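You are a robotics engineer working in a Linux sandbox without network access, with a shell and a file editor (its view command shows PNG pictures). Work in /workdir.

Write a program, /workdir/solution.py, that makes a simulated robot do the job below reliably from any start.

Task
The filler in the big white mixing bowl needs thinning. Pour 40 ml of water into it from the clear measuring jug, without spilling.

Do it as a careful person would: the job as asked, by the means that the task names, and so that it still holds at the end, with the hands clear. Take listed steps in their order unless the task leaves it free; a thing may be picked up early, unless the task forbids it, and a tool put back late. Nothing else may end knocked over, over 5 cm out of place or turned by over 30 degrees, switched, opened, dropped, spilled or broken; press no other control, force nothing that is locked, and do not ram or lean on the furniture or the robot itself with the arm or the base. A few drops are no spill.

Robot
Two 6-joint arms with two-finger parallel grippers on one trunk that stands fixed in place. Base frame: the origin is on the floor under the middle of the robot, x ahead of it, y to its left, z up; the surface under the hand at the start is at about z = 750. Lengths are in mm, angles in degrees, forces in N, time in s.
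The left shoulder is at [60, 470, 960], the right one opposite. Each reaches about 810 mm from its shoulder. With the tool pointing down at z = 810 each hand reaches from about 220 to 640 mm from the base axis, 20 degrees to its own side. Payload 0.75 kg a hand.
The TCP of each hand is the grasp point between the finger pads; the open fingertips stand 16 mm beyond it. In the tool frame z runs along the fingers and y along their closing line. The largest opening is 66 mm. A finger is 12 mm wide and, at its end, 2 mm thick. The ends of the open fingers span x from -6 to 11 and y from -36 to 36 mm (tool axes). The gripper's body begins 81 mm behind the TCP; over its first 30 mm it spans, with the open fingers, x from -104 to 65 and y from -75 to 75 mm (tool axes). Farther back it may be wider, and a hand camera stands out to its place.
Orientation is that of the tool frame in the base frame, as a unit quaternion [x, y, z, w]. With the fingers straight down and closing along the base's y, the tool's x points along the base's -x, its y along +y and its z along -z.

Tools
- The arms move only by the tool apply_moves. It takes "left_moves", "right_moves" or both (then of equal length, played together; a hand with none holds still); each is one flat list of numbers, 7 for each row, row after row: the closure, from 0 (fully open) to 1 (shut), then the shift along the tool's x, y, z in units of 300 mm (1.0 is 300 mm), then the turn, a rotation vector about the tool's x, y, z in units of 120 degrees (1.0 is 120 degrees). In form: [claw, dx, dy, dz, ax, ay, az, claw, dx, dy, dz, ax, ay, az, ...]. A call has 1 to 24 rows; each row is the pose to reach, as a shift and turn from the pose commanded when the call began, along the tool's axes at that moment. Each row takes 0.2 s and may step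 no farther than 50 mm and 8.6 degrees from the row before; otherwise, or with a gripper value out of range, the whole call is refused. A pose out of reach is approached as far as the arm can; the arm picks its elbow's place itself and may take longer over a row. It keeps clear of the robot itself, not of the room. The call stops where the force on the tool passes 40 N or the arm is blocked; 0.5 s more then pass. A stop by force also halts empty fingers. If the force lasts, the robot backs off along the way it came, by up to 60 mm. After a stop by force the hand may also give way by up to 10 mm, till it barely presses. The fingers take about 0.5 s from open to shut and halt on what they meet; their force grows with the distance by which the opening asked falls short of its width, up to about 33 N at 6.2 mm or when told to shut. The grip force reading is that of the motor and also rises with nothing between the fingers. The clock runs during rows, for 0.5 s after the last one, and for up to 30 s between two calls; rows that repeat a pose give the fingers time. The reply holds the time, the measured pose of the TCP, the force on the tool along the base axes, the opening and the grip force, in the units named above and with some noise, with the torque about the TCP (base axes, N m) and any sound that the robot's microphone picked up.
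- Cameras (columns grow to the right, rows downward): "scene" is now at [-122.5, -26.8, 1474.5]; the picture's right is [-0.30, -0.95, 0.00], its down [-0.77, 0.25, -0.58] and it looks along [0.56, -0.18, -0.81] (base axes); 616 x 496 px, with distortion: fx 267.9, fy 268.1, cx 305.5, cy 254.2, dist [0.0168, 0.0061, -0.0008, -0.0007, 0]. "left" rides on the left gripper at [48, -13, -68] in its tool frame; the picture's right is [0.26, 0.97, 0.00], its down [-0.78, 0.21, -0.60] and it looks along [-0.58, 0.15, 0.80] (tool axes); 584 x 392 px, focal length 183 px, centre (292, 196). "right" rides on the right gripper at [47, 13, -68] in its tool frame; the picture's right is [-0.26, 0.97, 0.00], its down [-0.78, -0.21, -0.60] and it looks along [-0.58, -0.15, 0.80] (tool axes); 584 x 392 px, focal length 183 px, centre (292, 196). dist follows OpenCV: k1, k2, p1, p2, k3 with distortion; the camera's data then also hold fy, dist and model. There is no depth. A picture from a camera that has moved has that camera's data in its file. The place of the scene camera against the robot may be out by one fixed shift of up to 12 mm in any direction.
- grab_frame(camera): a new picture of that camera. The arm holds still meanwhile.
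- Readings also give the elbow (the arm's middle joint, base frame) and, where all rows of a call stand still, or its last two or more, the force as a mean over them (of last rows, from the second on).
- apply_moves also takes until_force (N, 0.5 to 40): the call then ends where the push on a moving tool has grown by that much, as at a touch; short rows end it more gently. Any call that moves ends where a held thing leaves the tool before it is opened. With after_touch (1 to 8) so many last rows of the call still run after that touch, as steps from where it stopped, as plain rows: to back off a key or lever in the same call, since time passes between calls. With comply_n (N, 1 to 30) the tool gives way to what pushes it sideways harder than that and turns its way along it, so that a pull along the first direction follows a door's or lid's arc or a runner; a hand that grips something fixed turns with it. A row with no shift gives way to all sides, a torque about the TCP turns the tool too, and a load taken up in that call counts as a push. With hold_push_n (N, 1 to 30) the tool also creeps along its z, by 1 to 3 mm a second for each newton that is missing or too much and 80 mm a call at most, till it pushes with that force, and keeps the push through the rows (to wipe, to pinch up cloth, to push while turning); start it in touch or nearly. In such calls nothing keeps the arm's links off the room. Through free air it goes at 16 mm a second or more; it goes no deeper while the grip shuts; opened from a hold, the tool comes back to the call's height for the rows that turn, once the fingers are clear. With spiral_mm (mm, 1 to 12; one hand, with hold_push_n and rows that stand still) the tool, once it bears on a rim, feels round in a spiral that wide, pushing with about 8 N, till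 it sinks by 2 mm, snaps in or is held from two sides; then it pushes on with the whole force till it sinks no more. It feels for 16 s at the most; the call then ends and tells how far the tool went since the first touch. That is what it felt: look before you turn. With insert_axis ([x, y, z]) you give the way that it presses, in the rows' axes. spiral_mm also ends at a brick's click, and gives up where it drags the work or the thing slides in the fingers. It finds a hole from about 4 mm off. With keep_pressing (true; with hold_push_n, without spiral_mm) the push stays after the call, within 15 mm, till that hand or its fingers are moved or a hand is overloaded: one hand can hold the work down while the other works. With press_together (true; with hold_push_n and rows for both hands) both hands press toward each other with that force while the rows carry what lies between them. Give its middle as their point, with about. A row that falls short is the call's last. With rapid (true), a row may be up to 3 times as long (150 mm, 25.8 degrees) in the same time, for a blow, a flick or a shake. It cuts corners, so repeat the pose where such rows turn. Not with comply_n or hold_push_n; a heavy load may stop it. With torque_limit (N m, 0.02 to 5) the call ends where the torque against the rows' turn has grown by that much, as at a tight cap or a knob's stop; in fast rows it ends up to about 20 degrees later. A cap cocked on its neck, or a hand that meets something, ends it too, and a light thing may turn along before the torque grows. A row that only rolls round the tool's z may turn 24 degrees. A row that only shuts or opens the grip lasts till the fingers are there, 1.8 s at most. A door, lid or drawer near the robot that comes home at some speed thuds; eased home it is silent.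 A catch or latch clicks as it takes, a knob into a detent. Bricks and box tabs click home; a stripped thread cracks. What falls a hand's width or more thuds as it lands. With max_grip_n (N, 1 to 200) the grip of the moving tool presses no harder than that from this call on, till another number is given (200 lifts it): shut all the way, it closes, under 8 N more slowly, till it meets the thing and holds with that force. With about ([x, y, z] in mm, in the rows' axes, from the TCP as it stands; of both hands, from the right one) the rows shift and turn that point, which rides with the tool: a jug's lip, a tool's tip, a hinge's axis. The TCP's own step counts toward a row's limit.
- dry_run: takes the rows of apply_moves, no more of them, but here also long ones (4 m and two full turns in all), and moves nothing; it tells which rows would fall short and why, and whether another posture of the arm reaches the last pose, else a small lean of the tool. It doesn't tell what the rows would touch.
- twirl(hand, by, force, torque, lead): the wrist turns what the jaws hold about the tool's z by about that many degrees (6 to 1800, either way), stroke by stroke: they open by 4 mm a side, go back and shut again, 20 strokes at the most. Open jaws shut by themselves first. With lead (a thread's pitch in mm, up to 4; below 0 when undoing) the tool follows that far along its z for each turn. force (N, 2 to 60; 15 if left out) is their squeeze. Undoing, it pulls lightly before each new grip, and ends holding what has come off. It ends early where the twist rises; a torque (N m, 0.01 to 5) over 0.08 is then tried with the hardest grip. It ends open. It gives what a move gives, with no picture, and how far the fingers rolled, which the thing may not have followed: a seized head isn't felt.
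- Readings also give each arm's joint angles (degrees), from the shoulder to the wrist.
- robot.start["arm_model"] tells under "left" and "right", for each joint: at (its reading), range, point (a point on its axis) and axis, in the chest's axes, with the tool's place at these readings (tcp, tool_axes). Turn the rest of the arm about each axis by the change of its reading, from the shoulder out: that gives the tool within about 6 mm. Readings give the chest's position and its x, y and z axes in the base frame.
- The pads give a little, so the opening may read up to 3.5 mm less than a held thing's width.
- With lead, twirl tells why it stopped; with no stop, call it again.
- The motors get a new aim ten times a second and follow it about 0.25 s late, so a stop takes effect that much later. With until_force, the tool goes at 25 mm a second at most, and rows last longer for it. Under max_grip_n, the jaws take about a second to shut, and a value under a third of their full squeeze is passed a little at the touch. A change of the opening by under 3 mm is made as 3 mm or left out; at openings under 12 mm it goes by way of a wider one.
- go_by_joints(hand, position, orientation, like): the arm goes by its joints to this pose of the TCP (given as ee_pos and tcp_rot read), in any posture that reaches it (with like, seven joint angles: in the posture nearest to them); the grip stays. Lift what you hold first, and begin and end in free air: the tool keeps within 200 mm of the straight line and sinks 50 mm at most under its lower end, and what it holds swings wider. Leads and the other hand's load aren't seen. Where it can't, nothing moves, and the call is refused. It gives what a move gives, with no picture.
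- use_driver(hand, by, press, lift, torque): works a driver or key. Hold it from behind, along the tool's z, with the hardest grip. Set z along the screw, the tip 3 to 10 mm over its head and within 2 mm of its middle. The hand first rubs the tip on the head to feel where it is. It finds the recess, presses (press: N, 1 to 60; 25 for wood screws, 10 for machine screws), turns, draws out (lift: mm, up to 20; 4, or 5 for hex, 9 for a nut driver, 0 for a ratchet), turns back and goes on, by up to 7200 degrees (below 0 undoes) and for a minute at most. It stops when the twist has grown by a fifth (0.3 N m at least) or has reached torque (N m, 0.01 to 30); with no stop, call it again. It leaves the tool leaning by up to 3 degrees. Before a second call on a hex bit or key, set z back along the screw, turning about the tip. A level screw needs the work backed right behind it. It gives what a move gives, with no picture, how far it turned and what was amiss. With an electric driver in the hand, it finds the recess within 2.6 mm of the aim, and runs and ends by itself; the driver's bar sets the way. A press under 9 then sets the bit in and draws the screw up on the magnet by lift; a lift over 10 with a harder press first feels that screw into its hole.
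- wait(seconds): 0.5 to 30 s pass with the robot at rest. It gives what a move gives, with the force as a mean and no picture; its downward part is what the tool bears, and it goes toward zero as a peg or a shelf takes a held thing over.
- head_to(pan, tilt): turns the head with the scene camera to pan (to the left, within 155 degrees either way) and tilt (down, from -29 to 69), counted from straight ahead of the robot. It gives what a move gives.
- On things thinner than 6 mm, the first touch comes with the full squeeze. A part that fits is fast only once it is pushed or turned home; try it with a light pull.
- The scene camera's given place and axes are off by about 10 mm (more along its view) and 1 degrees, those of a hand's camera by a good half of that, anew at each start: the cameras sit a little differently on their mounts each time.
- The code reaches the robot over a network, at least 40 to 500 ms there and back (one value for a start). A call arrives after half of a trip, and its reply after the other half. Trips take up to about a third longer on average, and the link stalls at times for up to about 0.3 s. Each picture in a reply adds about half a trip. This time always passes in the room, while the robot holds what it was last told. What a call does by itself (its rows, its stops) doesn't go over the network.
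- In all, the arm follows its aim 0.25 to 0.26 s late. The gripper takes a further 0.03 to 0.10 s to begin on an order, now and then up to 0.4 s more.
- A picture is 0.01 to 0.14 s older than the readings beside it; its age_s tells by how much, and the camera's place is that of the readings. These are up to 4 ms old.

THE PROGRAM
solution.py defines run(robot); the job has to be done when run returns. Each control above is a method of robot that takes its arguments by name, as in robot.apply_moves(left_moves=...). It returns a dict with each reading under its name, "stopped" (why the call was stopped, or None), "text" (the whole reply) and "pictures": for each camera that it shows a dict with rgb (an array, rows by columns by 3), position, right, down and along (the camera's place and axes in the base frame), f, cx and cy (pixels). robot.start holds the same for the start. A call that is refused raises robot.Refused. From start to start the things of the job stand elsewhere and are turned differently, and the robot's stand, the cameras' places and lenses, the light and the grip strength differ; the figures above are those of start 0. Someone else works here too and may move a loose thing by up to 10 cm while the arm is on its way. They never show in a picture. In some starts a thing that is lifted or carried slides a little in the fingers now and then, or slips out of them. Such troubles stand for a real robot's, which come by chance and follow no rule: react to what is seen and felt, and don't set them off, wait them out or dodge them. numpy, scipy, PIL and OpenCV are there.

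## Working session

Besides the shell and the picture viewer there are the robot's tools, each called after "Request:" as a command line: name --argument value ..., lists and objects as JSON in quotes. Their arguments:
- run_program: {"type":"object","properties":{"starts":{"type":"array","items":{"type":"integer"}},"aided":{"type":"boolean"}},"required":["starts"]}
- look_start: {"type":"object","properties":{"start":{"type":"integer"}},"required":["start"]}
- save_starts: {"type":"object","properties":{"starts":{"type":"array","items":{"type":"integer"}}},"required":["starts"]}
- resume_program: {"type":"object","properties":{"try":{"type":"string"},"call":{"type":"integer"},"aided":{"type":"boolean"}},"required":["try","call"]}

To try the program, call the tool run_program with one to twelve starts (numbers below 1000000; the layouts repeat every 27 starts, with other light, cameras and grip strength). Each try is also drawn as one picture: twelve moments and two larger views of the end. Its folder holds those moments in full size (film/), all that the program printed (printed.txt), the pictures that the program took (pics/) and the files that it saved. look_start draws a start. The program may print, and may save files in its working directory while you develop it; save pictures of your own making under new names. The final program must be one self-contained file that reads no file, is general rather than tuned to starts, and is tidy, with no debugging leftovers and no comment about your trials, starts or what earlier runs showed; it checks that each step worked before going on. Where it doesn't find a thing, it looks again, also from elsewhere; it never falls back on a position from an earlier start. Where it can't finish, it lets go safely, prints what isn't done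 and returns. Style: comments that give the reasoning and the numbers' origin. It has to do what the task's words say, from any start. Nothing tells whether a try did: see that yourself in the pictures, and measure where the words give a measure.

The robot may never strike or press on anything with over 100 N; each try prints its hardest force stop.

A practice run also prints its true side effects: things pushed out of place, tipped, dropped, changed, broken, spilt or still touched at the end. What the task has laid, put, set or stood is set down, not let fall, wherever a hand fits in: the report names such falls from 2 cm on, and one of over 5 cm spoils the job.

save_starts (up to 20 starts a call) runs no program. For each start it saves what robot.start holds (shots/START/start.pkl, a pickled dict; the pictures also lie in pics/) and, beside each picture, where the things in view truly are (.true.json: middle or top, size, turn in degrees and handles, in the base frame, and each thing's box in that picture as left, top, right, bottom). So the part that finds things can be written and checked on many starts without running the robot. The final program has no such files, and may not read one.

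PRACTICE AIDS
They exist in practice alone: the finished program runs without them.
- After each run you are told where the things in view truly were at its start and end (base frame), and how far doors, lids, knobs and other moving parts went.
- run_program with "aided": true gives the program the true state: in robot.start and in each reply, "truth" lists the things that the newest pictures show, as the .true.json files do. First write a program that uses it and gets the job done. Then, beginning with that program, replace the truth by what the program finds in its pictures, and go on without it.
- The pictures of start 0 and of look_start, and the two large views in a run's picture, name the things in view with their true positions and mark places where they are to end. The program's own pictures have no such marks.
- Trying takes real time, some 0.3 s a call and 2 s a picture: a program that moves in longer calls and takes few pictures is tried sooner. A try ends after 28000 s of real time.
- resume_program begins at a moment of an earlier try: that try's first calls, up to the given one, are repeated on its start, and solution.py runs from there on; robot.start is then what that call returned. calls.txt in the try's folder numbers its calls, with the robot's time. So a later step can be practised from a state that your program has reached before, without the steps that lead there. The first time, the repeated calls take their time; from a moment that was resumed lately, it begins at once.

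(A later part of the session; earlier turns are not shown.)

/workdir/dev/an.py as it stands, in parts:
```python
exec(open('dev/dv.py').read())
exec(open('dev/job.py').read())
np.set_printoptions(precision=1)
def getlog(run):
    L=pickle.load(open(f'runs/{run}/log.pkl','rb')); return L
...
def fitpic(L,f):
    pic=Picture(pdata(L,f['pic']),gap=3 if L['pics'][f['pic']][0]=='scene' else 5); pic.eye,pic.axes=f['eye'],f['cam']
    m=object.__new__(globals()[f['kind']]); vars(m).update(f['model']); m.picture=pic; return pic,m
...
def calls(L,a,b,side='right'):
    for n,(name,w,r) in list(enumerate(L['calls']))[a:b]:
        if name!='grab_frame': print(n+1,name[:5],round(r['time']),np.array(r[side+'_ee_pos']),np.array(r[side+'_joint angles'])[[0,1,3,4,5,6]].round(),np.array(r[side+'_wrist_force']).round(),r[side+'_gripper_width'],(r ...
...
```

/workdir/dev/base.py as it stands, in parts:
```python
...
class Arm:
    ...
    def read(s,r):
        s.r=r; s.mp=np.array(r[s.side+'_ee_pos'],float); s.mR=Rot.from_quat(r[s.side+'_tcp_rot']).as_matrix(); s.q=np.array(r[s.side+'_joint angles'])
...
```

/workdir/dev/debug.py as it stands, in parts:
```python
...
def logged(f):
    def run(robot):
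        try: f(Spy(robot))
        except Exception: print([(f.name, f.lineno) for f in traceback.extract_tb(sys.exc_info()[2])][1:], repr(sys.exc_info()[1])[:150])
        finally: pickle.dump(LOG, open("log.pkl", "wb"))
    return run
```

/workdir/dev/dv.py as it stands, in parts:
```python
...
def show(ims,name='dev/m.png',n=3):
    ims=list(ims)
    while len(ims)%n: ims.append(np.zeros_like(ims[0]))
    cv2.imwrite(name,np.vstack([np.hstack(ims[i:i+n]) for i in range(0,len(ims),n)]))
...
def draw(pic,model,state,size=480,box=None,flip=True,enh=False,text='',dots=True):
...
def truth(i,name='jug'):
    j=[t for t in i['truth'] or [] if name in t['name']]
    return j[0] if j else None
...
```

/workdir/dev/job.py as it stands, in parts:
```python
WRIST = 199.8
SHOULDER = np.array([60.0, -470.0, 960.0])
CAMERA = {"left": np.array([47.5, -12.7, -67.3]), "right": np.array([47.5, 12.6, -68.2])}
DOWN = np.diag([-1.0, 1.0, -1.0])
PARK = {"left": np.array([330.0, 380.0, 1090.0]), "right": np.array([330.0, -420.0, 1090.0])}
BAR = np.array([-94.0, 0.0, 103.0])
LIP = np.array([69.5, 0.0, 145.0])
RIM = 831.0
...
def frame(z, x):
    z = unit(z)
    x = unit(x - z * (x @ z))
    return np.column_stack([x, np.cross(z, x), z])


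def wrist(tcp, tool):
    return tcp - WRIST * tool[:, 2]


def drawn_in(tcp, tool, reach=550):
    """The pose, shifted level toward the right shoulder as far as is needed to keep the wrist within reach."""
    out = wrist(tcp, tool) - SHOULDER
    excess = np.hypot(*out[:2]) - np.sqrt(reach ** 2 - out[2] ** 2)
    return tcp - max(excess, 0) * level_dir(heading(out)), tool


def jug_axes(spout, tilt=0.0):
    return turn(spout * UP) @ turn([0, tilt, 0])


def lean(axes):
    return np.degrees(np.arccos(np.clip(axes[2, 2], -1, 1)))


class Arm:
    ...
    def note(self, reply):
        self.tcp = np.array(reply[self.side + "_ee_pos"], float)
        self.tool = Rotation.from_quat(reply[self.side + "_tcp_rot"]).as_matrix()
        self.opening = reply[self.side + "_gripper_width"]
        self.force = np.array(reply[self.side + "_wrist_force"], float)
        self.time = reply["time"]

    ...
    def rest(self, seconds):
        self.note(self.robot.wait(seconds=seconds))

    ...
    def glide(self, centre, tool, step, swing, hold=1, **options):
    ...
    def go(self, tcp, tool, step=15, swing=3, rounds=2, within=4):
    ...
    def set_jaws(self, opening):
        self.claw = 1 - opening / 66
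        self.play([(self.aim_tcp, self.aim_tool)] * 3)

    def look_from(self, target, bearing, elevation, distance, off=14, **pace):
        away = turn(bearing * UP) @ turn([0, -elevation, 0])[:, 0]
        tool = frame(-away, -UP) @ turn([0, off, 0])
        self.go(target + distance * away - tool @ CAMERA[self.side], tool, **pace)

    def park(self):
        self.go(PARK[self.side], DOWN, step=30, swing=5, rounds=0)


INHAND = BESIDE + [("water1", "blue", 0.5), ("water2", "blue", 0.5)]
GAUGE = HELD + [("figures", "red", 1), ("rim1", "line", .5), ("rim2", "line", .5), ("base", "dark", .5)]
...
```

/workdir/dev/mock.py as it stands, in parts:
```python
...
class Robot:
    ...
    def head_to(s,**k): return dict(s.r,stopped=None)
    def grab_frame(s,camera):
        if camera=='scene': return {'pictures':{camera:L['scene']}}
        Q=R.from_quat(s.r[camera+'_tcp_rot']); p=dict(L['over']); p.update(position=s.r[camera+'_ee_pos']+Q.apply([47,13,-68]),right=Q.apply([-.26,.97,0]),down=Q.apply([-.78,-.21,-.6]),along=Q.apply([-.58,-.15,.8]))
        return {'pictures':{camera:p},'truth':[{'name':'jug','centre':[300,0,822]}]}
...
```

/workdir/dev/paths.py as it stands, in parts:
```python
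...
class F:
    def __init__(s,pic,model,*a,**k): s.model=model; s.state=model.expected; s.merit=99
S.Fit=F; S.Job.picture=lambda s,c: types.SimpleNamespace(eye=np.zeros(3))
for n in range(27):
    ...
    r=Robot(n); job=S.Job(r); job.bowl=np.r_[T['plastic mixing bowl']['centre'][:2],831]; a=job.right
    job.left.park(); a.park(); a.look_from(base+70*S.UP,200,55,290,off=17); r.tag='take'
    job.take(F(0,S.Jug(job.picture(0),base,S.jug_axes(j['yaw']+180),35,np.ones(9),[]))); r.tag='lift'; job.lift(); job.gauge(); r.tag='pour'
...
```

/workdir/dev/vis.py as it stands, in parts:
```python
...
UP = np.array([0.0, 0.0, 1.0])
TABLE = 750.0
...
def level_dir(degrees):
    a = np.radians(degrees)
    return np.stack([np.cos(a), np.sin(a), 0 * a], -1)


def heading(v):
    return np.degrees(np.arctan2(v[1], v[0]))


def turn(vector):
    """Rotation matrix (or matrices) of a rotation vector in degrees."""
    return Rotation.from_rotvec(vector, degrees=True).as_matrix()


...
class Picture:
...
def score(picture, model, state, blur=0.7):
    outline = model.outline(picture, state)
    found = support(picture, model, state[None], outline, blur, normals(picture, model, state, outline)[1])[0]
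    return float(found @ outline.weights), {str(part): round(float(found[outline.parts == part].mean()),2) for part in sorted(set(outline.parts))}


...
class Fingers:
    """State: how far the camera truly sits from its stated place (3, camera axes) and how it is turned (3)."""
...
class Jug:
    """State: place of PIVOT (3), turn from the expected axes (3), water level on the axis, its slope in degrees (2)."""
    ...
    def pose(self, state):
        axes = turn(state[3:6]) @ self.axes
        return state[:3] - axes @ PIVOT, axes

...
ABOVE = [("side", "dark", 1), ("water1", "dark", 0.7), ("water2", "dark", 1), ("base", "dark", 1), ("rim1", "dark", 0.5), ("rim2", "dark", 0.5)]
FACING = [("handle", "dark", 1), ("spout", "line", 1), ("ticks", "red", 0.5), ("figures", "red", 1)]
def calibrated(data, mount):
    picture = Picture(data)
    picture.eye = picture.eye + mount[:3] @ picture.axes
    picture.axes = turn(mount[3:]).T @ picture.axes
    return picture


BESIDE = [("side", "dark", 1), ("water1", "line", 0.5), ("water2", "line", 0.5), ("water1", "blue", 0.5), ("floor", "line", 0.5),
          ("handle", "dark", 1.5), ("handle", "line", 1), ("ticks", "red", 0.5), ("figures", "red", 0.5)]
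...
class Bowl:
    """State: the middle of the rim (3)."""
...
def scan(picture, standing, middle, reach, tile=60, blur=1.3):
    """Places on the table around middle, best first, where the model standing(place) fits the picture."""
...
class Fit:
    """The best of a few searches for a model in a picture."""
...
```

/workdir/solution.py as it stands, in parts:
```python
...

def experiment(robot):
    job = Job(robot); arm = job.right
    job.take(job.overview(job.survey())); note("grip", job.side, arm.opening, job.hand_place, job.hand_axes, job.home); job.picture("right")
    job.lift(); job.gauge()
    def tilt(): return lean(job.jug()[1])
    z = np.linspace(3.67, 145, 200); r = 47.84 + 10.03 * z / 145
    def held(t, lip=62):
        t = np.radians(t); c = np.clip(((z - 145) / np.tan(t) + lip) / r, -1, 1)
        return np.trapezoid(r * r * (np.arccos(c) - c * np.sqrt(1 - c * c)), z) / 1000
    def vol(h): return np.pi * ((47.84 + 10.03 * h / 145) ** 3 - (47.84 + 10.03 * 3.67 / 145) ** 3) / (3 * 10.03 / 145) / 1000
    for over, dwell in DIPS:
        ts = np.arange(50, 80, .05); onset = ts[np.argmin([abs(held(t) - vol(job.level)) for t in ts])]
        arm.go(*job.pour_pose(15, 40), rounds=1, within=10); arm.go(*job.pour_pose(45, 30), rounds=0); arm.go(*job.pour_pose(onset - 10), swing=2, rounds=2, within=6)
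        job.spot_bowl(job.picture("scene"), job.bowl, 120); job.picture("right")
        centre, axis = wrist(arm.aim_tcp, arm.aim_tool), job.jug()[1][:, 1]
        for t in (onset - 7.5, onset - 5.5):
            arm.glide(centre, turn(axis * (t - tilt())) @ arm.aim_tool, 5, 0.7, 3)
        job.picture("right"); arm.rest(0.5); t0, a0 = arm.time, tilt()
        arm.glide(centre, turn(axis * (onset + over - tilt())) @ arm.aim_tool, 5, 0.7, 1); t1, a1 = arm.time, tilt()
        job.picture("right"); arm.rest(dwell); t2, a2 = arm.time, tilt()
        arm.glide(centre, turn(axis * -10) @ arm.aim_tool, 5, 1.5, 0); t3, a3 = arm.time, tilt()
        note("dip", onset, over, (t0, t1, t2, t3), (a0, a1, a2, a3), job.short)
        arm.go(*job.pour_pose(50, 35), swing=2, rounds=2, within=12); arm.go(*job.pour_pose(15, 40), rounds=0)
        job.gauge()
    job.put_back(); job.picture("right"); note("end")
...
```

View /workdir/dev/m.png

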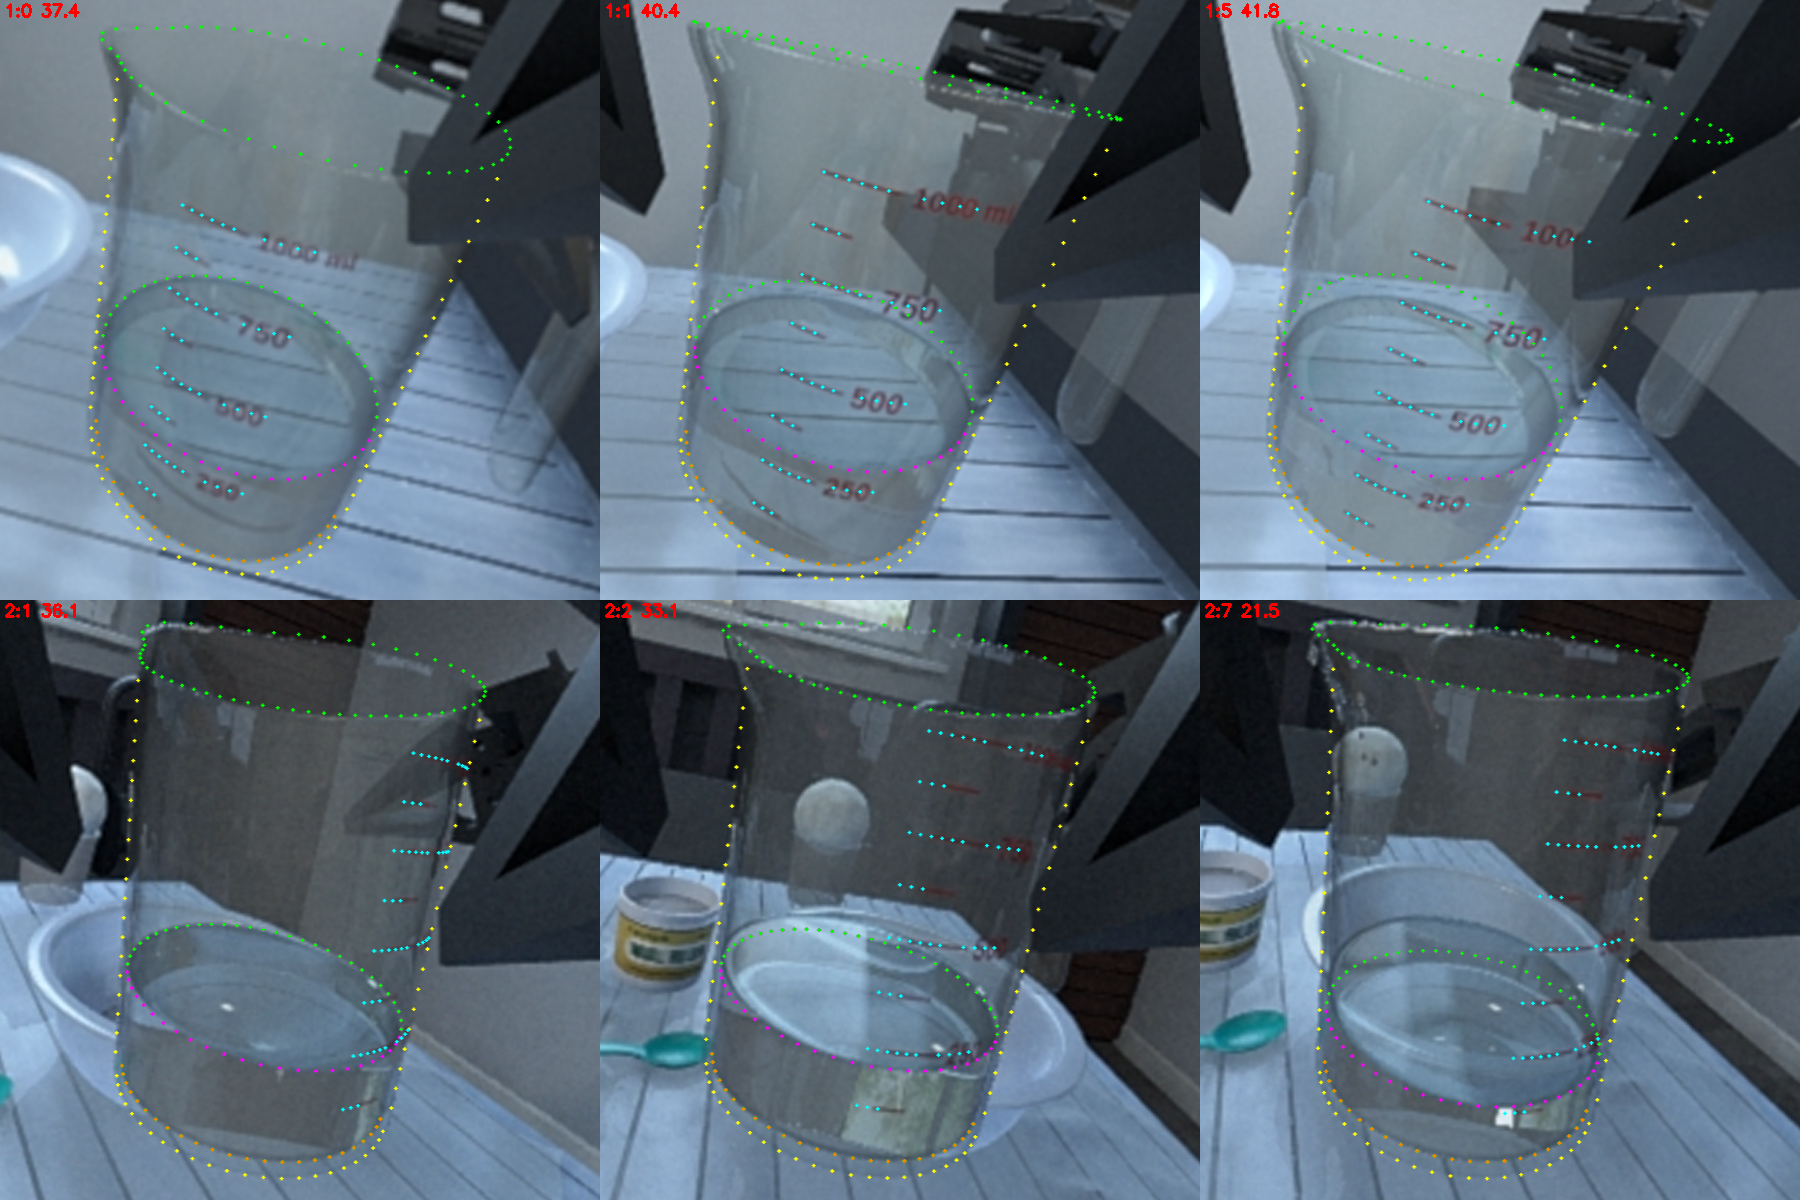

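```bash
cd /workdir && cat > /tmp/a.py <<'E'
exec(open('dev/an.py').read())
ims=[]
for s in (1,2,5,17):
    L=getlog(f'017_start{s}'); g=[f for f in L['fits'] if f['kind']=='Bowl']
    print(s,truth(L['pics'][0][2],'bowl')['centre'],[(f['state'].round().tolist(),round(f['merit'])) for f in g])
    for f in g[:2]:
        pic,m=fitpic(L,f); ims.append(draw(pic,m,f['state'],size=450,box=(330,190,130),flip=False,text=f"{s}"))
    if s!=1:
        n=len(L['calls']); calls(L,n-11,n)
show(ims,n=4)
E
python /tmp/a.py | cut -c1-300
```

```text
1 [625.0, -144.0, 790.0] [([631.0, -164.0, 813.0], 85), ([629.0, -164.0, 816.0], 78), ([628.0, -163.0, 816.0], 82), ([629.0, -164.0, 816.0], 77)]
2 [625.0, -194.0, 790.0] [([636.0, -222.0, 813.0], 84), ([637.0, -223.0, 812.0], 72), ([635.0, -222.0, 814.0], 77), ([635.0, -222.0, 814.0], 83), ([633.0, -221.0, 816.0], 69), ([631.0, -220.0, 818.0], 67)]
208 apply 412 [ 499.6 -208.6  979.5] [  40.    9.  118. -106.   24.  128.] [ 1. -0. -3.] 0.9 
209 apply 415 [ 499.6 -208.6  979.6] [  40.    9.  118. -106.   24.  128.] [ 0.  1. -2.] 0.9 
210 apply 419 [ 350.5 -167.1  993.7] [ 65.  -3. 130. -88.  44. 121.] [ 7. 13. -5.] 0.8 
211 apply 421 [ 350.  -168.1  936.3] [  65.    5.  135. -104.   45.  143.] [2. 2. 5.] 0.9 
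212 apply 422 [ 349.9 -167.8  923.9] [  65.    7.  135. -105.   45.  144.] [-1.  3.  3.] 0.9 
213 apply 424 [ 350.7 -167.3  893.4] [  65.   13.  136. -111.   46.  152.] [0. 2. 5.] 0.9 
214 apply 427 [ 350.5 -170.6  843.2] [  65.   23.  136. -118.   50.  165.] [-0.  1. -9.] 0.8 stopped in row 10 (right hand): the force on the t
215 apply 429 [ 350.7 -170.9  843.4] [  65.   23.  136. -118.   50.  164.] [-0. -2. -1.] 29.8 
216 apply 431 [ 300.7 -182.6  869.7] [  74.   14.  142. -106.   53.  159.] [  5.  11. -10.] 29.8 
217 apply 433 [ 249.  -194.3  937.8] [ 86.  -3. 144. -85.  58. 140.] [ 3. 10. -9.] 29.8 
5 [625.0, -94.0, 790.0] [([626.0, -107.0, 825.0], 93), ([626.0, -106.0, 825.0], 54), ([625.0, -105.0, 826.0], 54), ([623.0, -105.0, 828.0], 59), ([624.0, -106.0, 827.0], 60), ([625.0, -106.0, 826.0], 58)]
202 apply 350 [ 496.4 -208.9  978. ] [  40.    8.  118. -105.   24.  126.] [ 1.  0. -3.] 9.5 
203 apply 354 [ 496.2 -209.   978. ] [  40.    8.  118. -105.   24.  126.] [ 1.  0. -3.] 9.5 
204 apply 357 [ 348.9  -90.  1003. ] [ 71.   8. 114. -81.  49. 115.] [ -3. -16.  -4.] 9.5 
205 apply 359 [349.9 -86.2 940. ] [ 71.  16. 118. -92.  48. 132.] [1. 4. 4.] 9.5 
206 apply 360 [348.8 -85.9 926.9] [ 71.  17. 118. -92.  48. 132.] [-1. -1.  3.] 9.5 
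207 apply 361 [348.6 -84.5 898.2] [ 71.  21. 118. -97.  48. 139.] [2. 4. 3.] 9.5 
208 apply 364 [349.6 -84.5 853.5] [  71.   28.  118. -103.   49.  149.] [ 2.  4. -4.] 9.5 stopped in row 9 (right hand): the force on the to
209 apply 365 [349.1 -85.6 851.6] [  71.   28.  118. -102.   49.  148.] [-1.  4. -4.] 30.5 
210 apply 368 [299.9 -99.8 874.5] [ 78.  22. 124. -94.  52. 146.] [ 5. 12. -9.] 30.5 
211 apply 370 [ 250.2 -113.1  939.6] [ 86.   8. 126. -80.  58. 132.] [ 3.  8. -7.] 30.5 
17 [625.0, -94.0, 790.0] [([652.0, -71.0, 829.0], 89), ([652.0, -71.0, 829.0], 58), ([644.0, -69.0, 835.0], 70), ([648.0, -70.0, 832.0], 63), ([648.0, -70.0, 832.0], 63), ([648.0, -70.0, 833.0], 66)]
218 apply 411 [ 274.9  134.7 1052. ] [70. 23. 80. -0. 14. -0.] [ -6. -21.  -6.] 8.6 
219 apply 416 [ 325.1   44.4 1001.3] [ 80.  39.  63. -63.  78.  92.] [ -4. -26.  -4.] 8.6 
220 apply 417 [321.5  38.2 999.8] [ 81.  40.  62. -63.  81.  94.] [ -4. -27.  -4.] 8.6 
221 apply 419 [327.5  77.2 929.9] [ 81.  54.  48. -63.  81.  95.] [ -4. -30.  -1.] 8.6 
222 apply 421 [326.3  78.3 918.6] [ 81.  55.  47. -62.  81.  94.] [ -5. -31.  -1.] 8.6 
223 apply 422 [326.1  79.6 891.7] [ 81.  58.  48. -62.  80.  97.] [0. 7. 3.] 8.6 
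224 apply 424 [325.7  79.1 884. ] [ 81.  59.  48. -62.  80.  97.] [ 0.  5. -2.] 8.6 stopped in row 3 (right hand): the force on the to
225 apply 426 [324.9  79.2 883.3] [ 81.  59.  48. -62.  80.  97.] [ -1. -12.  -0.] 29.4 
226 apply 428 [274.1  82.2 897.7] [ 86.  58.  47. -61.  86.  96.] [ 0. -4. -8.] 29.4 
227 apply 430 [221.6  88.4 962.7] [ 91.  57.  37. -61.  96.  86.] [  1. -19.  -5.] 29.4 
```

View /workdir/dev/m.png

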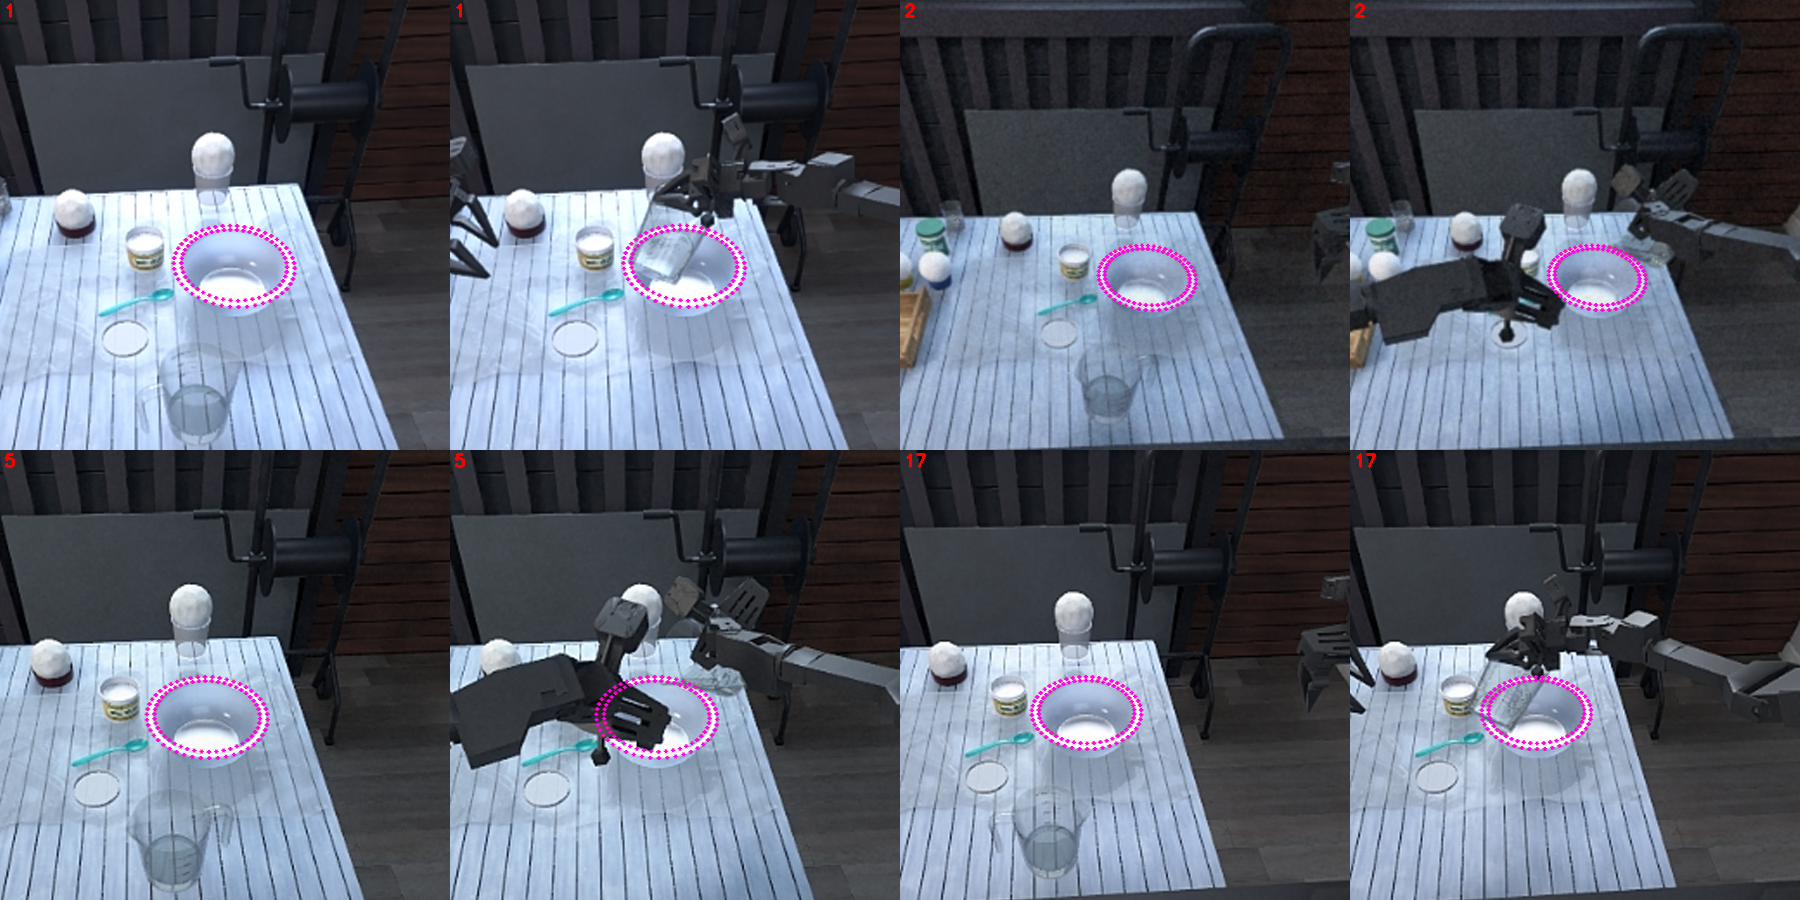

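```bash
cd /workdir && cp dev/job.py dev/job_old.py && python - <<'E'
s=open('dev/job.py').read()
head=s[:s.index('INHAND = BESIDE')]
head=head.replace('''        self.go(target + distance * away - tool @ CAMERA[self.side], tool, **pace)''','''        self.go(*drawn_in(target + distance * away - tool @ CAMERA[self.side], tool, 565), **pace)''')
body='''GAUGE = [("side", "dark", 1), ("water1", "blue", 1), ("water1", "line", 0.5), ("water2", "blue", 0.5), ("water2", "line", 0.5), ("floor", "line", 0.5), ("floor", "tint", 0.5),
         ("base", "dark", 0.5), ("handle", "dark", 1), ("handle", "line", 0.5), ("ticks", "red", 0.7), ("figures", "red", 0.7)]
VIEWS = ((0, 38, 255), (-18, 30, 215), (0, 29, 215), (18, 30, 215), (8, 40, 205), (-8, 35, 200))
PITCH = 28


def volume(level):
    low, high = 47.84 + 10.03 * 3.67 / 145, 47.84 + 10.03 * level / 145
    return np.pi * (high ** 3 - low ** 3) / (3 * 10.03 / 145) / 1000


def capacity(tilt):
    z = np.linspace(3.67, 145, 200)
    r = 47.84 + 10.03 * z / 145
    c = np.clip(((z - 145) / np.tan(np.radians(tilt))[:, None] + 67) / r, -1, 1)
    return (r * r * (np.arccos(c) - c * np.sqrt(1 - c * c))).mean(1) * (145 - 3.67) / 1000


TILTS = np.arange(85, 5, -0.25)
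CAPACITY = capacity(TILTS)


def brim_tilt(water):
    return np.interp(water, CAPACITY, TILTS)


class Job:
    def __init__(self, robot):
        self.robot, self.rng = robot, np.random.default_rng(0)
        self.left, self.right = Arm(robot, "left"), Arm(robot, "right")
        self.mount, self.level, self.calibrated = np.zeros(6), 35.0, False

    def picture(self, camera):
        data = self.robot.grab_frame(camera=camera)["pictures"][camera]
        if camera == "right":
            return calibrated(data, self.mount)
        return Picture(data, gap=3 if camera == "scene" else 5)

    def spot_bowl(self, picture, middle, reach):
        place = scan(picture, lambda place: Bowl([*place, RIM], [5, 5, 1]), middle, reach)[0][1]
        start = np.r_[place, RIM]
        model = Bowl(start, np.full(3, 4.0))
        model.prior += np.outer(start - picture.eye, start - picture.eye) * 0.04 ** 2
        return Fit(picture, model, self.rng, widest=2)

    def survey(self):
        self.left.go(PARK["left"], DOWN, step=30, swing=5, rounds=0)
        self.right.park()
        self.robot.head_to(pan=-4, tilt=50)
        picture = self.picture("scene")
        self.bowl = self.spot_bowl(picture, np.array([600.0, -80.0]), 300).state
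        found = scan(picture, lambda place: Jug(picture, np.r_[place, TABLE], np.eye(3), 35, np.ones(9), ABOVE), np.array([400.0, -50.0]), 300)
        return found[0][1]

    def overview(self, place):
        arm = self.right
        arm.claw = 0.0
        arm.look_from(np.r_[place, TABLE + 70], 200, 55, 290, off=17, step=30, swing=5, rounds=1, within=10)
        picture = self.picture("right")
        if not self.calibrated:
            fingers = Fit(picture, Fingers(picture, arm.tcp, arm.tool, arm.opening), self.rng)
            self.mount, self.calibrated = fingers.state, True
            picture.eye = picture.eye + fingers.state[:3] @ picture.axes
            picture.axes = turn(fingers.state[3:]).T @ picture.axes
        place = scan(picture, lambda place: Jug(picture, np.r_[place, TABLE], np.eye(3), self.level, np.ones(9), ABOVE), place, 120, blur=3)[0][1]
        body = Fit(picture, Jug(picture, np.r_[place, TABLE], np.eye(3), self.level, [8, 8, 5, .3, .3, .1, 8, .05, .05], ABOVE, 2.0), self.rng, widest=6)
        base, axes = body.model.pose(body.state)
        spread = [2, 2, 2, .3, .3, 3, 2, .05, .05]
        turned = [Jug(picture, base, axes @ jug_axes(a), body.state[6], spread, FACING) for a in range(0, 360, 3)]
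        merits = [score(picture, model, model.expected, 1.3)[0] for model in turned]
        axes = turned[np.argmax(merits)].axes
        return Fit(picture, Jug(picture, base, axes, body.state[6], spread, ABOVE + FACING, 0.5), self.rng, widest=3)

    def plan_grip(self, base, spout):
        handle = base + jug_axes(spout) @ BAR
        self.side = 1 if level_dir(spout + 90) @ (handle - SHOULDER) > 0 else -1
        c, s = np.cos(np.radians(PITCH)), np.sin(np.radians(PITCH))
        self.hand_axes = frame(np.array([0, self.side * c, -s]), -UP)
        self.hand_place = BAR + 14 * self.hand_axes[:, 2]

    def hand(self, base, axes, back=0.0):
        tool = axes @ self.hand_axes
        return base + axes @ self.hand_place - back * tool[:, 2], tool

    def jug(self):
        axes = self.right.tool @ self.hand_axes.T
        return self.right.tcp - axes @ self.hand_place, axes

    def gauge(self, seen):
        base, axes = seen.model.pose(seen.state)
        spout = heading(axes[:, 0])
        self.plan_grip(base, spout)
        base, axes, level = np.r_[base[:2], TABLE], jug_axes(spout), seen.state[6]
        spread, wobble, levels = [10, 10, 10, .3, .3, 3, 3, .05, .05], 2.5, []
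        for aside, elevation, distance in VIEWS:
            self.right.look_from(base + 33 * UP, spout - 90 * self.side + aside, elevation, distance, step=20, swing=4, rounds=1, within=8)
            picture = self.picture("right")
            seen = Fit(picture, Jug(picture, base, axes, level, spread, GAUGE, wobble), self.rng)
            base, axes = seen.model.pose(seen.state)
            levels.append(seen.state[6])
            spread, wobble, level = [4, 4, 4, .5, .5, 1.5, 2, .05, .05], 1.0, np.median(levels)
        self.level = level
        return seen

    def take(self, seen):
        arm = self.right
        base, axes = seen.model.pose(seen.state)
        arm.claw = 1 - 30 / 66
        arm.go(*self.hand(base, axes, 140), step=20, swing=4, rounds=0)
        spread, wobble = [6, 6, 6, .5, .5, 2, 1, .05, .05], 1.5
        for back in (90, 55, 55, 55):
            arm.go(*self.hand(base, axes, back), step=12, rounds=3, within=3)
            picture = self.picture("right")
            seen = Fit(picture, Jug(picture, base, axes, self.level, spread, BESIDE, wobble), self.rng)
            base, axes = seen.model.pose(seen.state)
            spread, wobble = [3, 3, 3, .5, .5, 1, 1, .05, .05], 0.5
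            if back == 55 and np.linalg.norm(self.hand(base, axes, back)[0] - arm.tcp) < 4:
                break
        arm.go(*self.hand(base, axes, 25), step=8, rounds=1, within=4)
        arm.go(*self.hand(base, axes), step=8, rounds=2, within=3)
        arm.set_jaws(0)
        self.home = base, axes
        self.hand_axes, self.hand_place = axes.T @ arm.tool, (arm.tcp - base) @ axes

    def carry(self, base, axes, **pace):
        self.right.go(*self.hand(base, axes), **pace)

    def swing_over(self, *there):
        """Where the hand must pass from one side of the forearm to the other, it does so high and far out."""
        here = self.right.tcp, self.right.tool
        outward = [(wrist(*pose) - SHOULDER) * [1, 1, 0] for pose in (here, there)]
        if np.cross(outward[0], here[1][:, 2])[2] * np.cross(outward[1], there[1][:, 2])[2] < 0:
            bearing = heading(outward[0] + outward[1])
            tool = jug_axes(bearing - 90 * self.side) @ self.hand_axes
            self.right.go(SHOULDER + 470 * level_dir(bearing) + 175 * UP + WRIST * tool[:, 2], tool, step=20, swing=4, rounds=0)
        self.right.go(*there, step=20, swing=4, rounds=0)

    def lift(self):
        base, axes = self.home
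        self.carry(base + 30 * UP, axes, step=6, rounds=1, within=8)
        self.right.go(*drawn_in(*self.hand(base + 140 * UP, axes)), rounds=1, within=10)

    def pour_pose(self, tilt, rise=0.0):
        """The wrist stays where it brings the lip over the bowl at 65 degrees."""
        outward = heading(self.bowl - SHOULDER)
        axes = jug_axes(outward - 70 * self.side, 65)
        centre = wrist(*self.hand(np.r_[self.bowl[:2], RIM + 90] - axes @ LIP, axes))
        reach = np.sqrt(552 ** 2 - (centre[2] + 20 - SHOULDER[2]) ** 2)
        self.short = max(np.linalg.norm((centre - SHOULDER)[:2]) - reach, 0)
        tool = jug_axes(outward - 70 * self.side, tilt) @ self.hand_axes
        return centre - self.short * level_dir(outward) + rise * UP + WRIST * tool[:, 2], tool

    def tilt(self):
        return lean(self.jug()[1])

    def dip(self, over, dwell):
        arm = self.right
        brim = brim_tilt(volume(self.level))
        self.swing_over(*self.pour_pose(15, 40))
        arm.go(*self.pour_pose(40, 30), rounds=1, within=10)
        arm.go(*self.pour_pose(brim - 13), swing=2, rounds=2, within=6)
        self.spot_bowl(self.picture("scene"), self.bowl, 120)
        centre, axis = wrist(arm.aim_tcp, arm.aim_tool), self.jug()[1][:, 1]
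        for goal in (brim - 10, brim - 7.5):
            arm.glide(centre, turn(axis * (goal - self.tilt())) @ arm.aim_tool, 5, 0.7, 3)
        arm.rest(0.5)
        trace = [(arm.time, self.tilt())]
        arm.glide(centre, turn(axis * (brim + over - self.tilt())) @ arm.aim_tool, 5, 0.8, 0)
        trace.append((arm.time, self.tilt()))
        self.at_peak(dwell)
        trace.append((arm.time, self.tilt()))
        arm.glide(centre, turn(axis * -11.9) @ arm.aim_tool, 5, 1.5, 0)
        trace.append((arm.time, self.tilt()))
        self.after_dip()
        arm.go(*self.pour_pose(45, 35), swing=2, rounds=1, within=12)
        arm.go(*self.pour_pose(15, 40), rounds=0)
        return brim, trace

    def at_peak(self, dwell):
        if dwell: self.right.rest(dwell)

    def after_dip(self):
        self.picture("right")

    def put_back(self):
        arm = self.right
        base, axes = self.home
        grip_height = self.hand(base, axes)[0][2]
        hanging = axes @ turn([0, -4, 0])
        base = base + (axes - hanging) @ BAR
        self.swing_over(*drawn_in(*self.hand(base + 140 * UP, hanging)))
        self.carry(base + 70 * UP, hanging, rounds=2, within=6)
        self.carry(base + 40 * UP, hanging, step=10, rounds=0)
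        for _ in range(3):
            try:
                arm.glide(wrist(arm.aim_tcp, arm.aim_tool) - (arm.tcp[2] - grip_height + 30) * UP, arm.aim_tool, 5, 3, 0, until_force=7)
            except Blocked:
                pass
            self.touched(arm.tcp[2] - grip_height)
            if arm.tcp[2] < grip_height + 10:
                break
        arm.set_jaws(30)
        arm.go(arm.tcp - 60 * arm.tool[:, 2], arm.tool, step=8, rounds=0)
        arm.go(arm.tcp - 40 * arm.tool[:, 2] + 70 * UP, arm.tool, step=20, rounds=0)

    def touched(self, height):
        self.picture("right")
'''
open('dev/job.py','w').write(head+body)
open('dev/x5.py','w').write('''
def experiment(robot):
    job = Job(robot); arm = job.right
    seen = job.gauge(job.overview(job.survey())); note("level", job.level)
    for over, dwell in DIPS:
        job.take(seen); note("grip", job.side, arm.opening, job.hand_place, job.hand_axes, job.home)
        job.lift(); note("dip", over, *job.dip(over, dwell), job.short, arm.opening)
        job.put_back()
        seen = job.gauge(job.overview(job.home[0][:2])); note("level", job.level)
DIPS = [(1.5, 0), (4, 0), (-0.5, 0)]
run = logged(experiment)
''')
E
cat dev/vis.py dev/job.py dev/debug.py dev/x5.py > solution.py
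python - <<'E'
s=open('/workdir/dev/paths.py').read()
s=s[:s.index("    job.left.park(); a.park()")]+'''    job.left.park(); a.park(); a.look_from(base+70*S.UP,200,55,290,off=17); r.tag='gauge'
    seen=job.gauge(F(0,S.Jug(job.picture(0),base,S.jug_axes(j['yaw']+180),35,np.ones(9),[]))); r.tag='take'
    job.take(seen); job.lift(); r.tag='pour'; job.dip(3,0)
    r.tag='back'; job.put_back(); a.look_from(base+70*S.UP,200,55,290,off=17); out=''
    for tag in ('gauge','take','pour','back'):
        q=np.array([q for t,q in r.tr['right'] if t==tag]); out+=f' {tag} {q[:,2].min():.0f}<j4<{q[:,2].max():.0f} j5<{np.abs(q[:,3]).max():.0f} {q[:,4].min():.0f}<j6<{q[:,4].max():.0f} j7<{np.abs(q[:,5]).max():.0f}'
    print(n,job.side,round(job.short),out)
'''
s=s.replace("S.Fit=F;","S.Fit=F; S.Job.spot_bowl=lambda *a:0;")
open('/workdir/dev/paths.py','w').write(s)
E
python dev/paths.py; python dev/mock.py
```

```text
0 1 0  gauge 94<j4<130 j5<75 39<j6<73 j7<122 take 76<j4<102 j5<75 61<j6<74 j7<120 pour 64<j4<82 j5<88 14<j6<62 j7<98 back 67<j4<100 j5<75 14<j6<74 j7<118
1 1 0  gauge 100<j4<136 j5<91 27<j6<65 j7<121 take 85<j4<111 j5<84 51<j6<64 j7<124 pour 74<j4<87 j5<92 14<j6<52 j7<98 back 76<j4<100 j5<85 14<j6<69 j7<123
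2 -1 0  gauge 107<j4<140 j5<88 31<j6<65 j7<124 take 121<j4<145 j5<114 44<j6<60 j7<156 pour 82<j4<128 j5<94 30<j6<48 j7<113 back 87<j4<144 j5<122 30<j6<67 j7<168
3 -1 0  gauge 102<j4<137 j5<94 26<j6<64 j7<122 take 119<j4<145 j5<121 38<j6<53 j7<155 pour 74<j4<123 j5<92 30<j6<48 j7<111 back 80<j4<142 j5<129 29<j6<68 j7<167
4 1 0  gauge 124<j4<161 j5<162 10<j6<60 j7<166 take 123<j4<145 j5<114 37<j6<57 j7<152 pour 80<j4<122 j5<94 11<j6<48 j7<112 back 80<j4<135 j5<114 11<j6<65 j7<152
5 -1 0  gauge 91<j4<126 j5<80 32<j6<69 j7<117 take 105<j4<132 j5<105 46<j6<59 j7<145 pour 64<j4<114 j5<88 33<j6<48 j7<109 back 70<j4<130 j5<112 33<j6<71 j7<157
6 1 0  gauge 125<j4<159 j5<113 21<j6<60 j7<135 take 117<j4<139 j5<101 45<j6<62 j7<145 pour 74<j4<116 j5<92 12<j6<48 j7<111 back 76<j4<129 j5<102 12<j6<64 j7<145
7 -1 0  gauge 54<j4<80 j5<53 59<j6<92 j7<115 take 60<j4<83 j5<71 68<j6<82 j7<122 pour 64<j4<82 j5<88 35<j6<73 j7<103 back 55<j4<86 j5<74 36<j6<82 j7<131
8 1 26  gauge 90<j4<126 j5<89 23<j6<65 j7<114 take 72<j4<102 j5<81 49<j6<60 j7<117 pour 57<j4<81 j5<86 14<j6<49 j7<90 back 61<j4<90 j5<82 14<j6<70 j7<115
9 -1 0  gauge 104<j4<140 j5<99 24<j6<64 j7<125 take 123<j4<148 j5<125 36<j6<52 j7<157 pour 74<j4<125 j5<92 29<j6<48 j7<112 back 80<j4<145 j5<133 28<j6<68 j7<169
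10 1 0  gauge 103<j4<137 j5<81 36<j6<69 j7<124 take 86<j4<110 j5<80 58<j6<71 j7<125 pour 74<j4<88 j5<92 14<j6<58 j7<101 back 76<j4<104 j5<80 14<j6<71 j7<123
11 1 26  gauge 82<j4<119 j5<80 26<j6<68 j7<108 take 108<j4<130 j5<113 36<j6<49 j7<143 pour 57<j4<106 j5<86 35<j6<48 j7<103 back 64<j4<127 j5<121 18<j6<71 j7<155
12 -1 0  gauge 55<j4<106 j5<61 51<j6<91 j7<115 take 80<j4<109 j5<79 62<j6<77 j7<136 pour 64<j4<102 j5<88 35<j6<66 j7<111 back 69<j4<111 j5<83 35<j6<73 j7<146
13 -1 0  gauge 102<j4<135 j5<93 26<j6<62 j7<121 take 117<j4<143 j5<119 38<j6<53 j7<153 pour 66<j4<121 j5<89 30<j6<48 j7<111 back 72<j4<140 j5<127 29<j6<66 j7<165
14 -1 0  gauge 108<j4<146 j5<111 20<j6<63 j7<131 take 105<j4<133 j5<101 30<j6<57 j7<137 pour 80<j4<103 j5<94 13<j6<48 j7<104 back 80<j4<122 j5<101 13<j6<67 j7<137
15 1 46  gauge 95<j4<131 j5<77 38<j6<71 j7<122 take 78<j4<104 j5<77 60<j6<72 j7<120 pour 57<j4<82 j5<86 14<j6<61 j7<98 back 61<j4<105 j5<77 14<j6<73 j7<119
16 -1 0  gauge 112<j4<147 j5<98 26<j6<62 j7<128 take 129<j4<153 j5<126 37<j6<55 j7<161 pour 82<j4<132 j5<94 28<j6<48 j7<114 back 87<j4<151 j5<134 27<j6<66 j7<173
17 1 0  gauge 64<j4<111 j5<62 51<j6<88 j7<118 take 49<j4<77 j5<65 74<j6<88 j7<113 pour 64<j4<80 j5<88 14<j6<73 j7<96 back 43<j4<87 j5<66 14<j6<89 j7<104
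18 -1 0  gauge 86<j4<125 j5<63 52<j6<83 j7<127 take 103<j4<128 j5<81 63<j6<79 j7<149 pour 74<j4<122 j5<92 33<j6<67 j7<118 back 79<j4<129 j5<86 33<j6<75 j7<160
19 1 0  gauge 123<j4<153 j5<87 35<j6<64 j7<132 take 108<j4<129 j5<88 55<j6<70 j7<139 pour 80<j4<107 j5<94 13<j6<55 j7<109 back 80<j4<124 j5<88 13<j6<69 j7<138
20 -1 0  gauge 69<j4<114 j5<61 52<j6<88 j7<121 take 90<j4<116 j5<79 63<j6<78 j7<141 pour 74<j4<111 j5<92 33<j6<67 j7<114 back 79<j4<118 j5<83 34<j6<74 j7<151
21 1 29  gauge 61<j4<102 j5<64 5<j6<72 j7<86 take 61<j4<102 j5<109 19<j6<25 j7<125 pour 57<j4<80 j5<86 14<j6<48 j7<55 back 54<j4<91 j5<109 14<j6<80 j7<119
22 1 26  gauge 99<j4<132 j5<84 32<j6<67 j7<120 take 79<j4<106 j5<80 55<j6<67 j7<121 pour 57<j4<83 j5<86 14<j6<56 j7<97 back 61<j4<101 j5<80 14<j6<67 j7<119
23 -1 26  gauge 100<j4<134 j5<79 37<j6<70 j7<124 take 114<j4<138 j5<103 51<j6<65 j7<152 pour 57<j4<123 j5<86 35<j6<49 j7<113 back 65<j4<139 j5<110 34<j6<63 j7<164
24 1 0  gauge 102<j4<136 j5<83 34<j6<68 j7<123 take 84<j4<110 j5<80 57<j6<69 j7<124 pour 66<j4<86 j5<89 14<j6<57 j7<100 back 69<j4<106 j5<80 14<j6<69 j7<122
25 1 1  gauge 108<j4<141 j5<82 36<j6<68 j7<127 take 92<j4<115 j5<81 58<j6<71 j7<129 pour 57<j4<92 j5<86 14<j6<58 j7<104 back 61<j4<114 j5<81 14<j6<71 j7<127
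26 -1 0  gauge 59<j4<107 j5<65 44<j6<85 j7<111 take 82<j4<111 j5<86 56<j6<69 j7<133 pour 64<j4<100 j5<88 35<j6<58 j7<107 back 69<j4<112 j5<91 35<j6<77 j7<144
mock ok 268.89999999999986
```

Request:
run_program --starts '[4,21,13,35]' --aided true

```text
start 4: the program ran to its end; ended at 352 s after 199 calls; force stops 0; side effects: none; picture: runs/018_start4/film.png
truly, at the start (base frame, mm): measuring jug middle [317.0, -160.0, 822.0], turned 117.0 degrees; plastic mixing bowl middle [625.0, -194.0, 790.0], turned -90.0 degrees; tub lid middle [507.0, 33.0, 755.0], turned -90.0 degrees; plastic spoon middle [600.0, 9.0, 758.0], turned -72.0 degrees
truly, at the end (base frame, mm): measuring jug middle [316.0, -147.0, 822.0], turned 75.0 degrees; plastic mixing bowl middle [625.0, -194.0, 791.0], turned -90.0 degrees; tub lid middle [507.0, 33.0, 755.0], turned -90.0 degrees; wooden tray middle [525.0, 525.0, 781.0], turned -90.0 degrees; plastic spoon middle [600.0, 9.0, 758.0], turned -72.0 degrees; plastic drop sheet middle [646.0, -62.0, 752.0], its own corners [[421.0, 288.0, 764.0], [432.0, -409.0, 756.0], [857.0, -402.0, 751.0], [809.0, 283.0, 757.0]], 100% lying open

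start 21: the program ran to its end; ended at 128 s after 65 calls; force stops 1, the hardest at 40 N; side effects: water jug is still touched; picture: runs/018_start21/film.png
truly, at the start (base frame, mm): measuring jug middle [451.0, 78.0, 822.0], turned 135.0 degrees; plastic mixing bowl middle [693.0, -120.0, 790.0], turned -135.0 degrees
truly, at the end (base frame, mm): measuring jug middle [541.0, 96.0, 886.0], turned 129.0 degrees; plastic mixing bowl middle [693.0, -120.0, 791.0], turned -135.0 degrees; tub lid middle [771.0, 124.0, 755.0], turned -135.0 degrees; plastic spoon middle [820.0, 42.0, 758.0], turned -117.0 degrees; plastic drop sheet middle [802.0, -41.0, 752.0], its own corners [[890.0, 366.0, 764.0], [406.0, -135.0, 756.0], [711.0, -431.0, 751.0], [1161.0, 88.0, 757.0]], 100% lying open
[('experiment', 740), ('put_back', 685), ('carry', 619), ('go', 479), ('glide', 469), ('play', 460)] Blocked('the right arm was stopped: stopped in row 3 (right hand): the force on the tool passed its limit at 40 N (the readings are from after the sto

start 13: the program ran to its end; ended at 363 s after 189 calls; force stops 0; side effects: none; picture: runs/018_start13/film.png
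truly, at the start (base frame, mm): measuring jug middle [365.0, -79.0, 822.0], turned -76.0 degrees; plastic mixing bowl middle [675.0, -194.0, 790.0], turned -90.0 degrees; tub lid middle [557.0, 33.0, 755.0], turned -90.0 degrees
truly, at the end (base frame, mm): measuring jug middle [398.0, -19.0, 822.0], turned -55.0 degrees; plastic mixing bowl middle [679.0, -185.0, 791.0], turned -97.0 degrees; tub lid middle [557.0, 33.0, 755.0], turned -90.0 degrees; plastic spoon middle [650.0, 9.0, 758.0], turned -72.0 degrees; plastic drop sheet middle [696.0, -62.0, 752.0], its own corners [[471.0, 288.0, 764.0], [482.0, -409.0, 756.0], [907.0, -402.0, 751.0], [859.0, 283.0, 757.0]], 100% lying open; wooden tray middle [575.0, 525.0, 781.0], turned -90.0 degrees

start 35: the program ran to its end; ended at 363 s after 194 calls; force stops 0; side effects: none; picture: runs/018_start35/film.png
truly, at the start (base frame, mm): measuring jug middle [373.0, -9.0, 822.0], turned 107.0 degrees; plastic mixing bowl middle [675.0, -94.0, 790.0], turned -90.0 degrees; tub lid middle [557.0, 133.0, 755.0], turned -90.0 degrees
truly, at the end (base frame, mm): measuring jug middle [394.0, -6.0, 822.0], turned 90.0 degrees; plastic mixing bowl middle [675.0, -94.0, 791.0], turned -90.0 degrees; tub lid middle [557.0, 133.0, 755.0], turned -90.0 degrees; plastic spoon middle [650.0, 109.0, 758.0], turned -72.0 degrees; plastic drop sheet middle [696.0, 38.0, 752.0], its own corners [[471.0, 388.0, 764.0], [482.0, -309.0, 756.0], [907.0, -302.0, 751.0], [859.0, 383.0, 757.0]], 100% lying open
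```

```bash
cd /workdir && for r in 017_start1 017_start2 017_start5 017_start17 018_start4 018_start21 018_start13 018_start35; do echo $r $(stat -c '%w' runs/$r | cut -c12-19) $(stat -c '%y' runs/$r/log.pkl | cut -c12-19) $(stat -c '%y' runs/$r/film.png | cut -c12-19) $(ls runs/$r/pics | wc -l); done; ls -la --time-style=full-iso runs/018_start4/pics | awk '{print substr($7,1,8),$9}' | grep png | head -40 | tr '\n' ' '; head -5 runs/018_start4/calls.txt | cut -c1-200; uptime
```

```text
017_start1 02:34:15 02:55:37 00:00:00 72
017_start2 02:34:16 03:06:34 00:00:00 118
017_start5 02:34:15 03:00:39 00:00:00 118
017_start17 02:34:16 03:09:17 00:00:00 120
018_start4 03:20:15 03:42:53 00:00:00 100
018_start21 03:20:15 03:26:27 00:00:00 30
018_start13 03:20:15 04:30:34 00:00:00 100
018_start35 03:20:14 03:35:55 00:00:00 98
00:00:00 000_left.png 00:00:00 000_right.png 00:00:00 000_scene.png 00:00:00 005_scene.png 00:00:00 008_right.png 00:00:00 010_right.png 00:00:00 013_right.png 00:00:00 015_right.png 00:00:00 018_right.png 00:00:00 022_right.png 00:00:00 025_right.png 00:00:00 030_right.png 00:00:00 036_right.png 00:00:00 059_scene.png 00:00:00 067_right.png 00:00:00 081_right.png 00:00:00 083_right.png 00:00:00 090_right.png 00:00:00 092_right.png 00:00:00 095_right.png 00:00:00 097_right.png 00:00:00 099_right.png 00:00:00 102_right.png 00:00:00 104_right.png 00:00:00 109_right.png 00:00:00 111_right.png 00:00:00 129_scene.png 00:00:00 136_right.png 00:00:00 148_right.png 00:00:00 154_right.png 00:00:00 158_right.png 00:00:00 160_right.png 00:00:00 162_right.png 00:00:00 164_right.png 00:00:00 167_right.png 00:00:00 169_right.png 00:00:00 172_right.png 00:00:00 177_right.png 00:00:00 192_scene.png 00:00:00 198_right.png 1 3.2 s apply_moves
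2 4.6 s apply_moves
3 5.8 s head_to
4 6.0 s grab_frame
5 11.4 s apply_moves
 04:34:33 up  8:40,  0 users,  load average: 0.10, 0.03, 0.01
```

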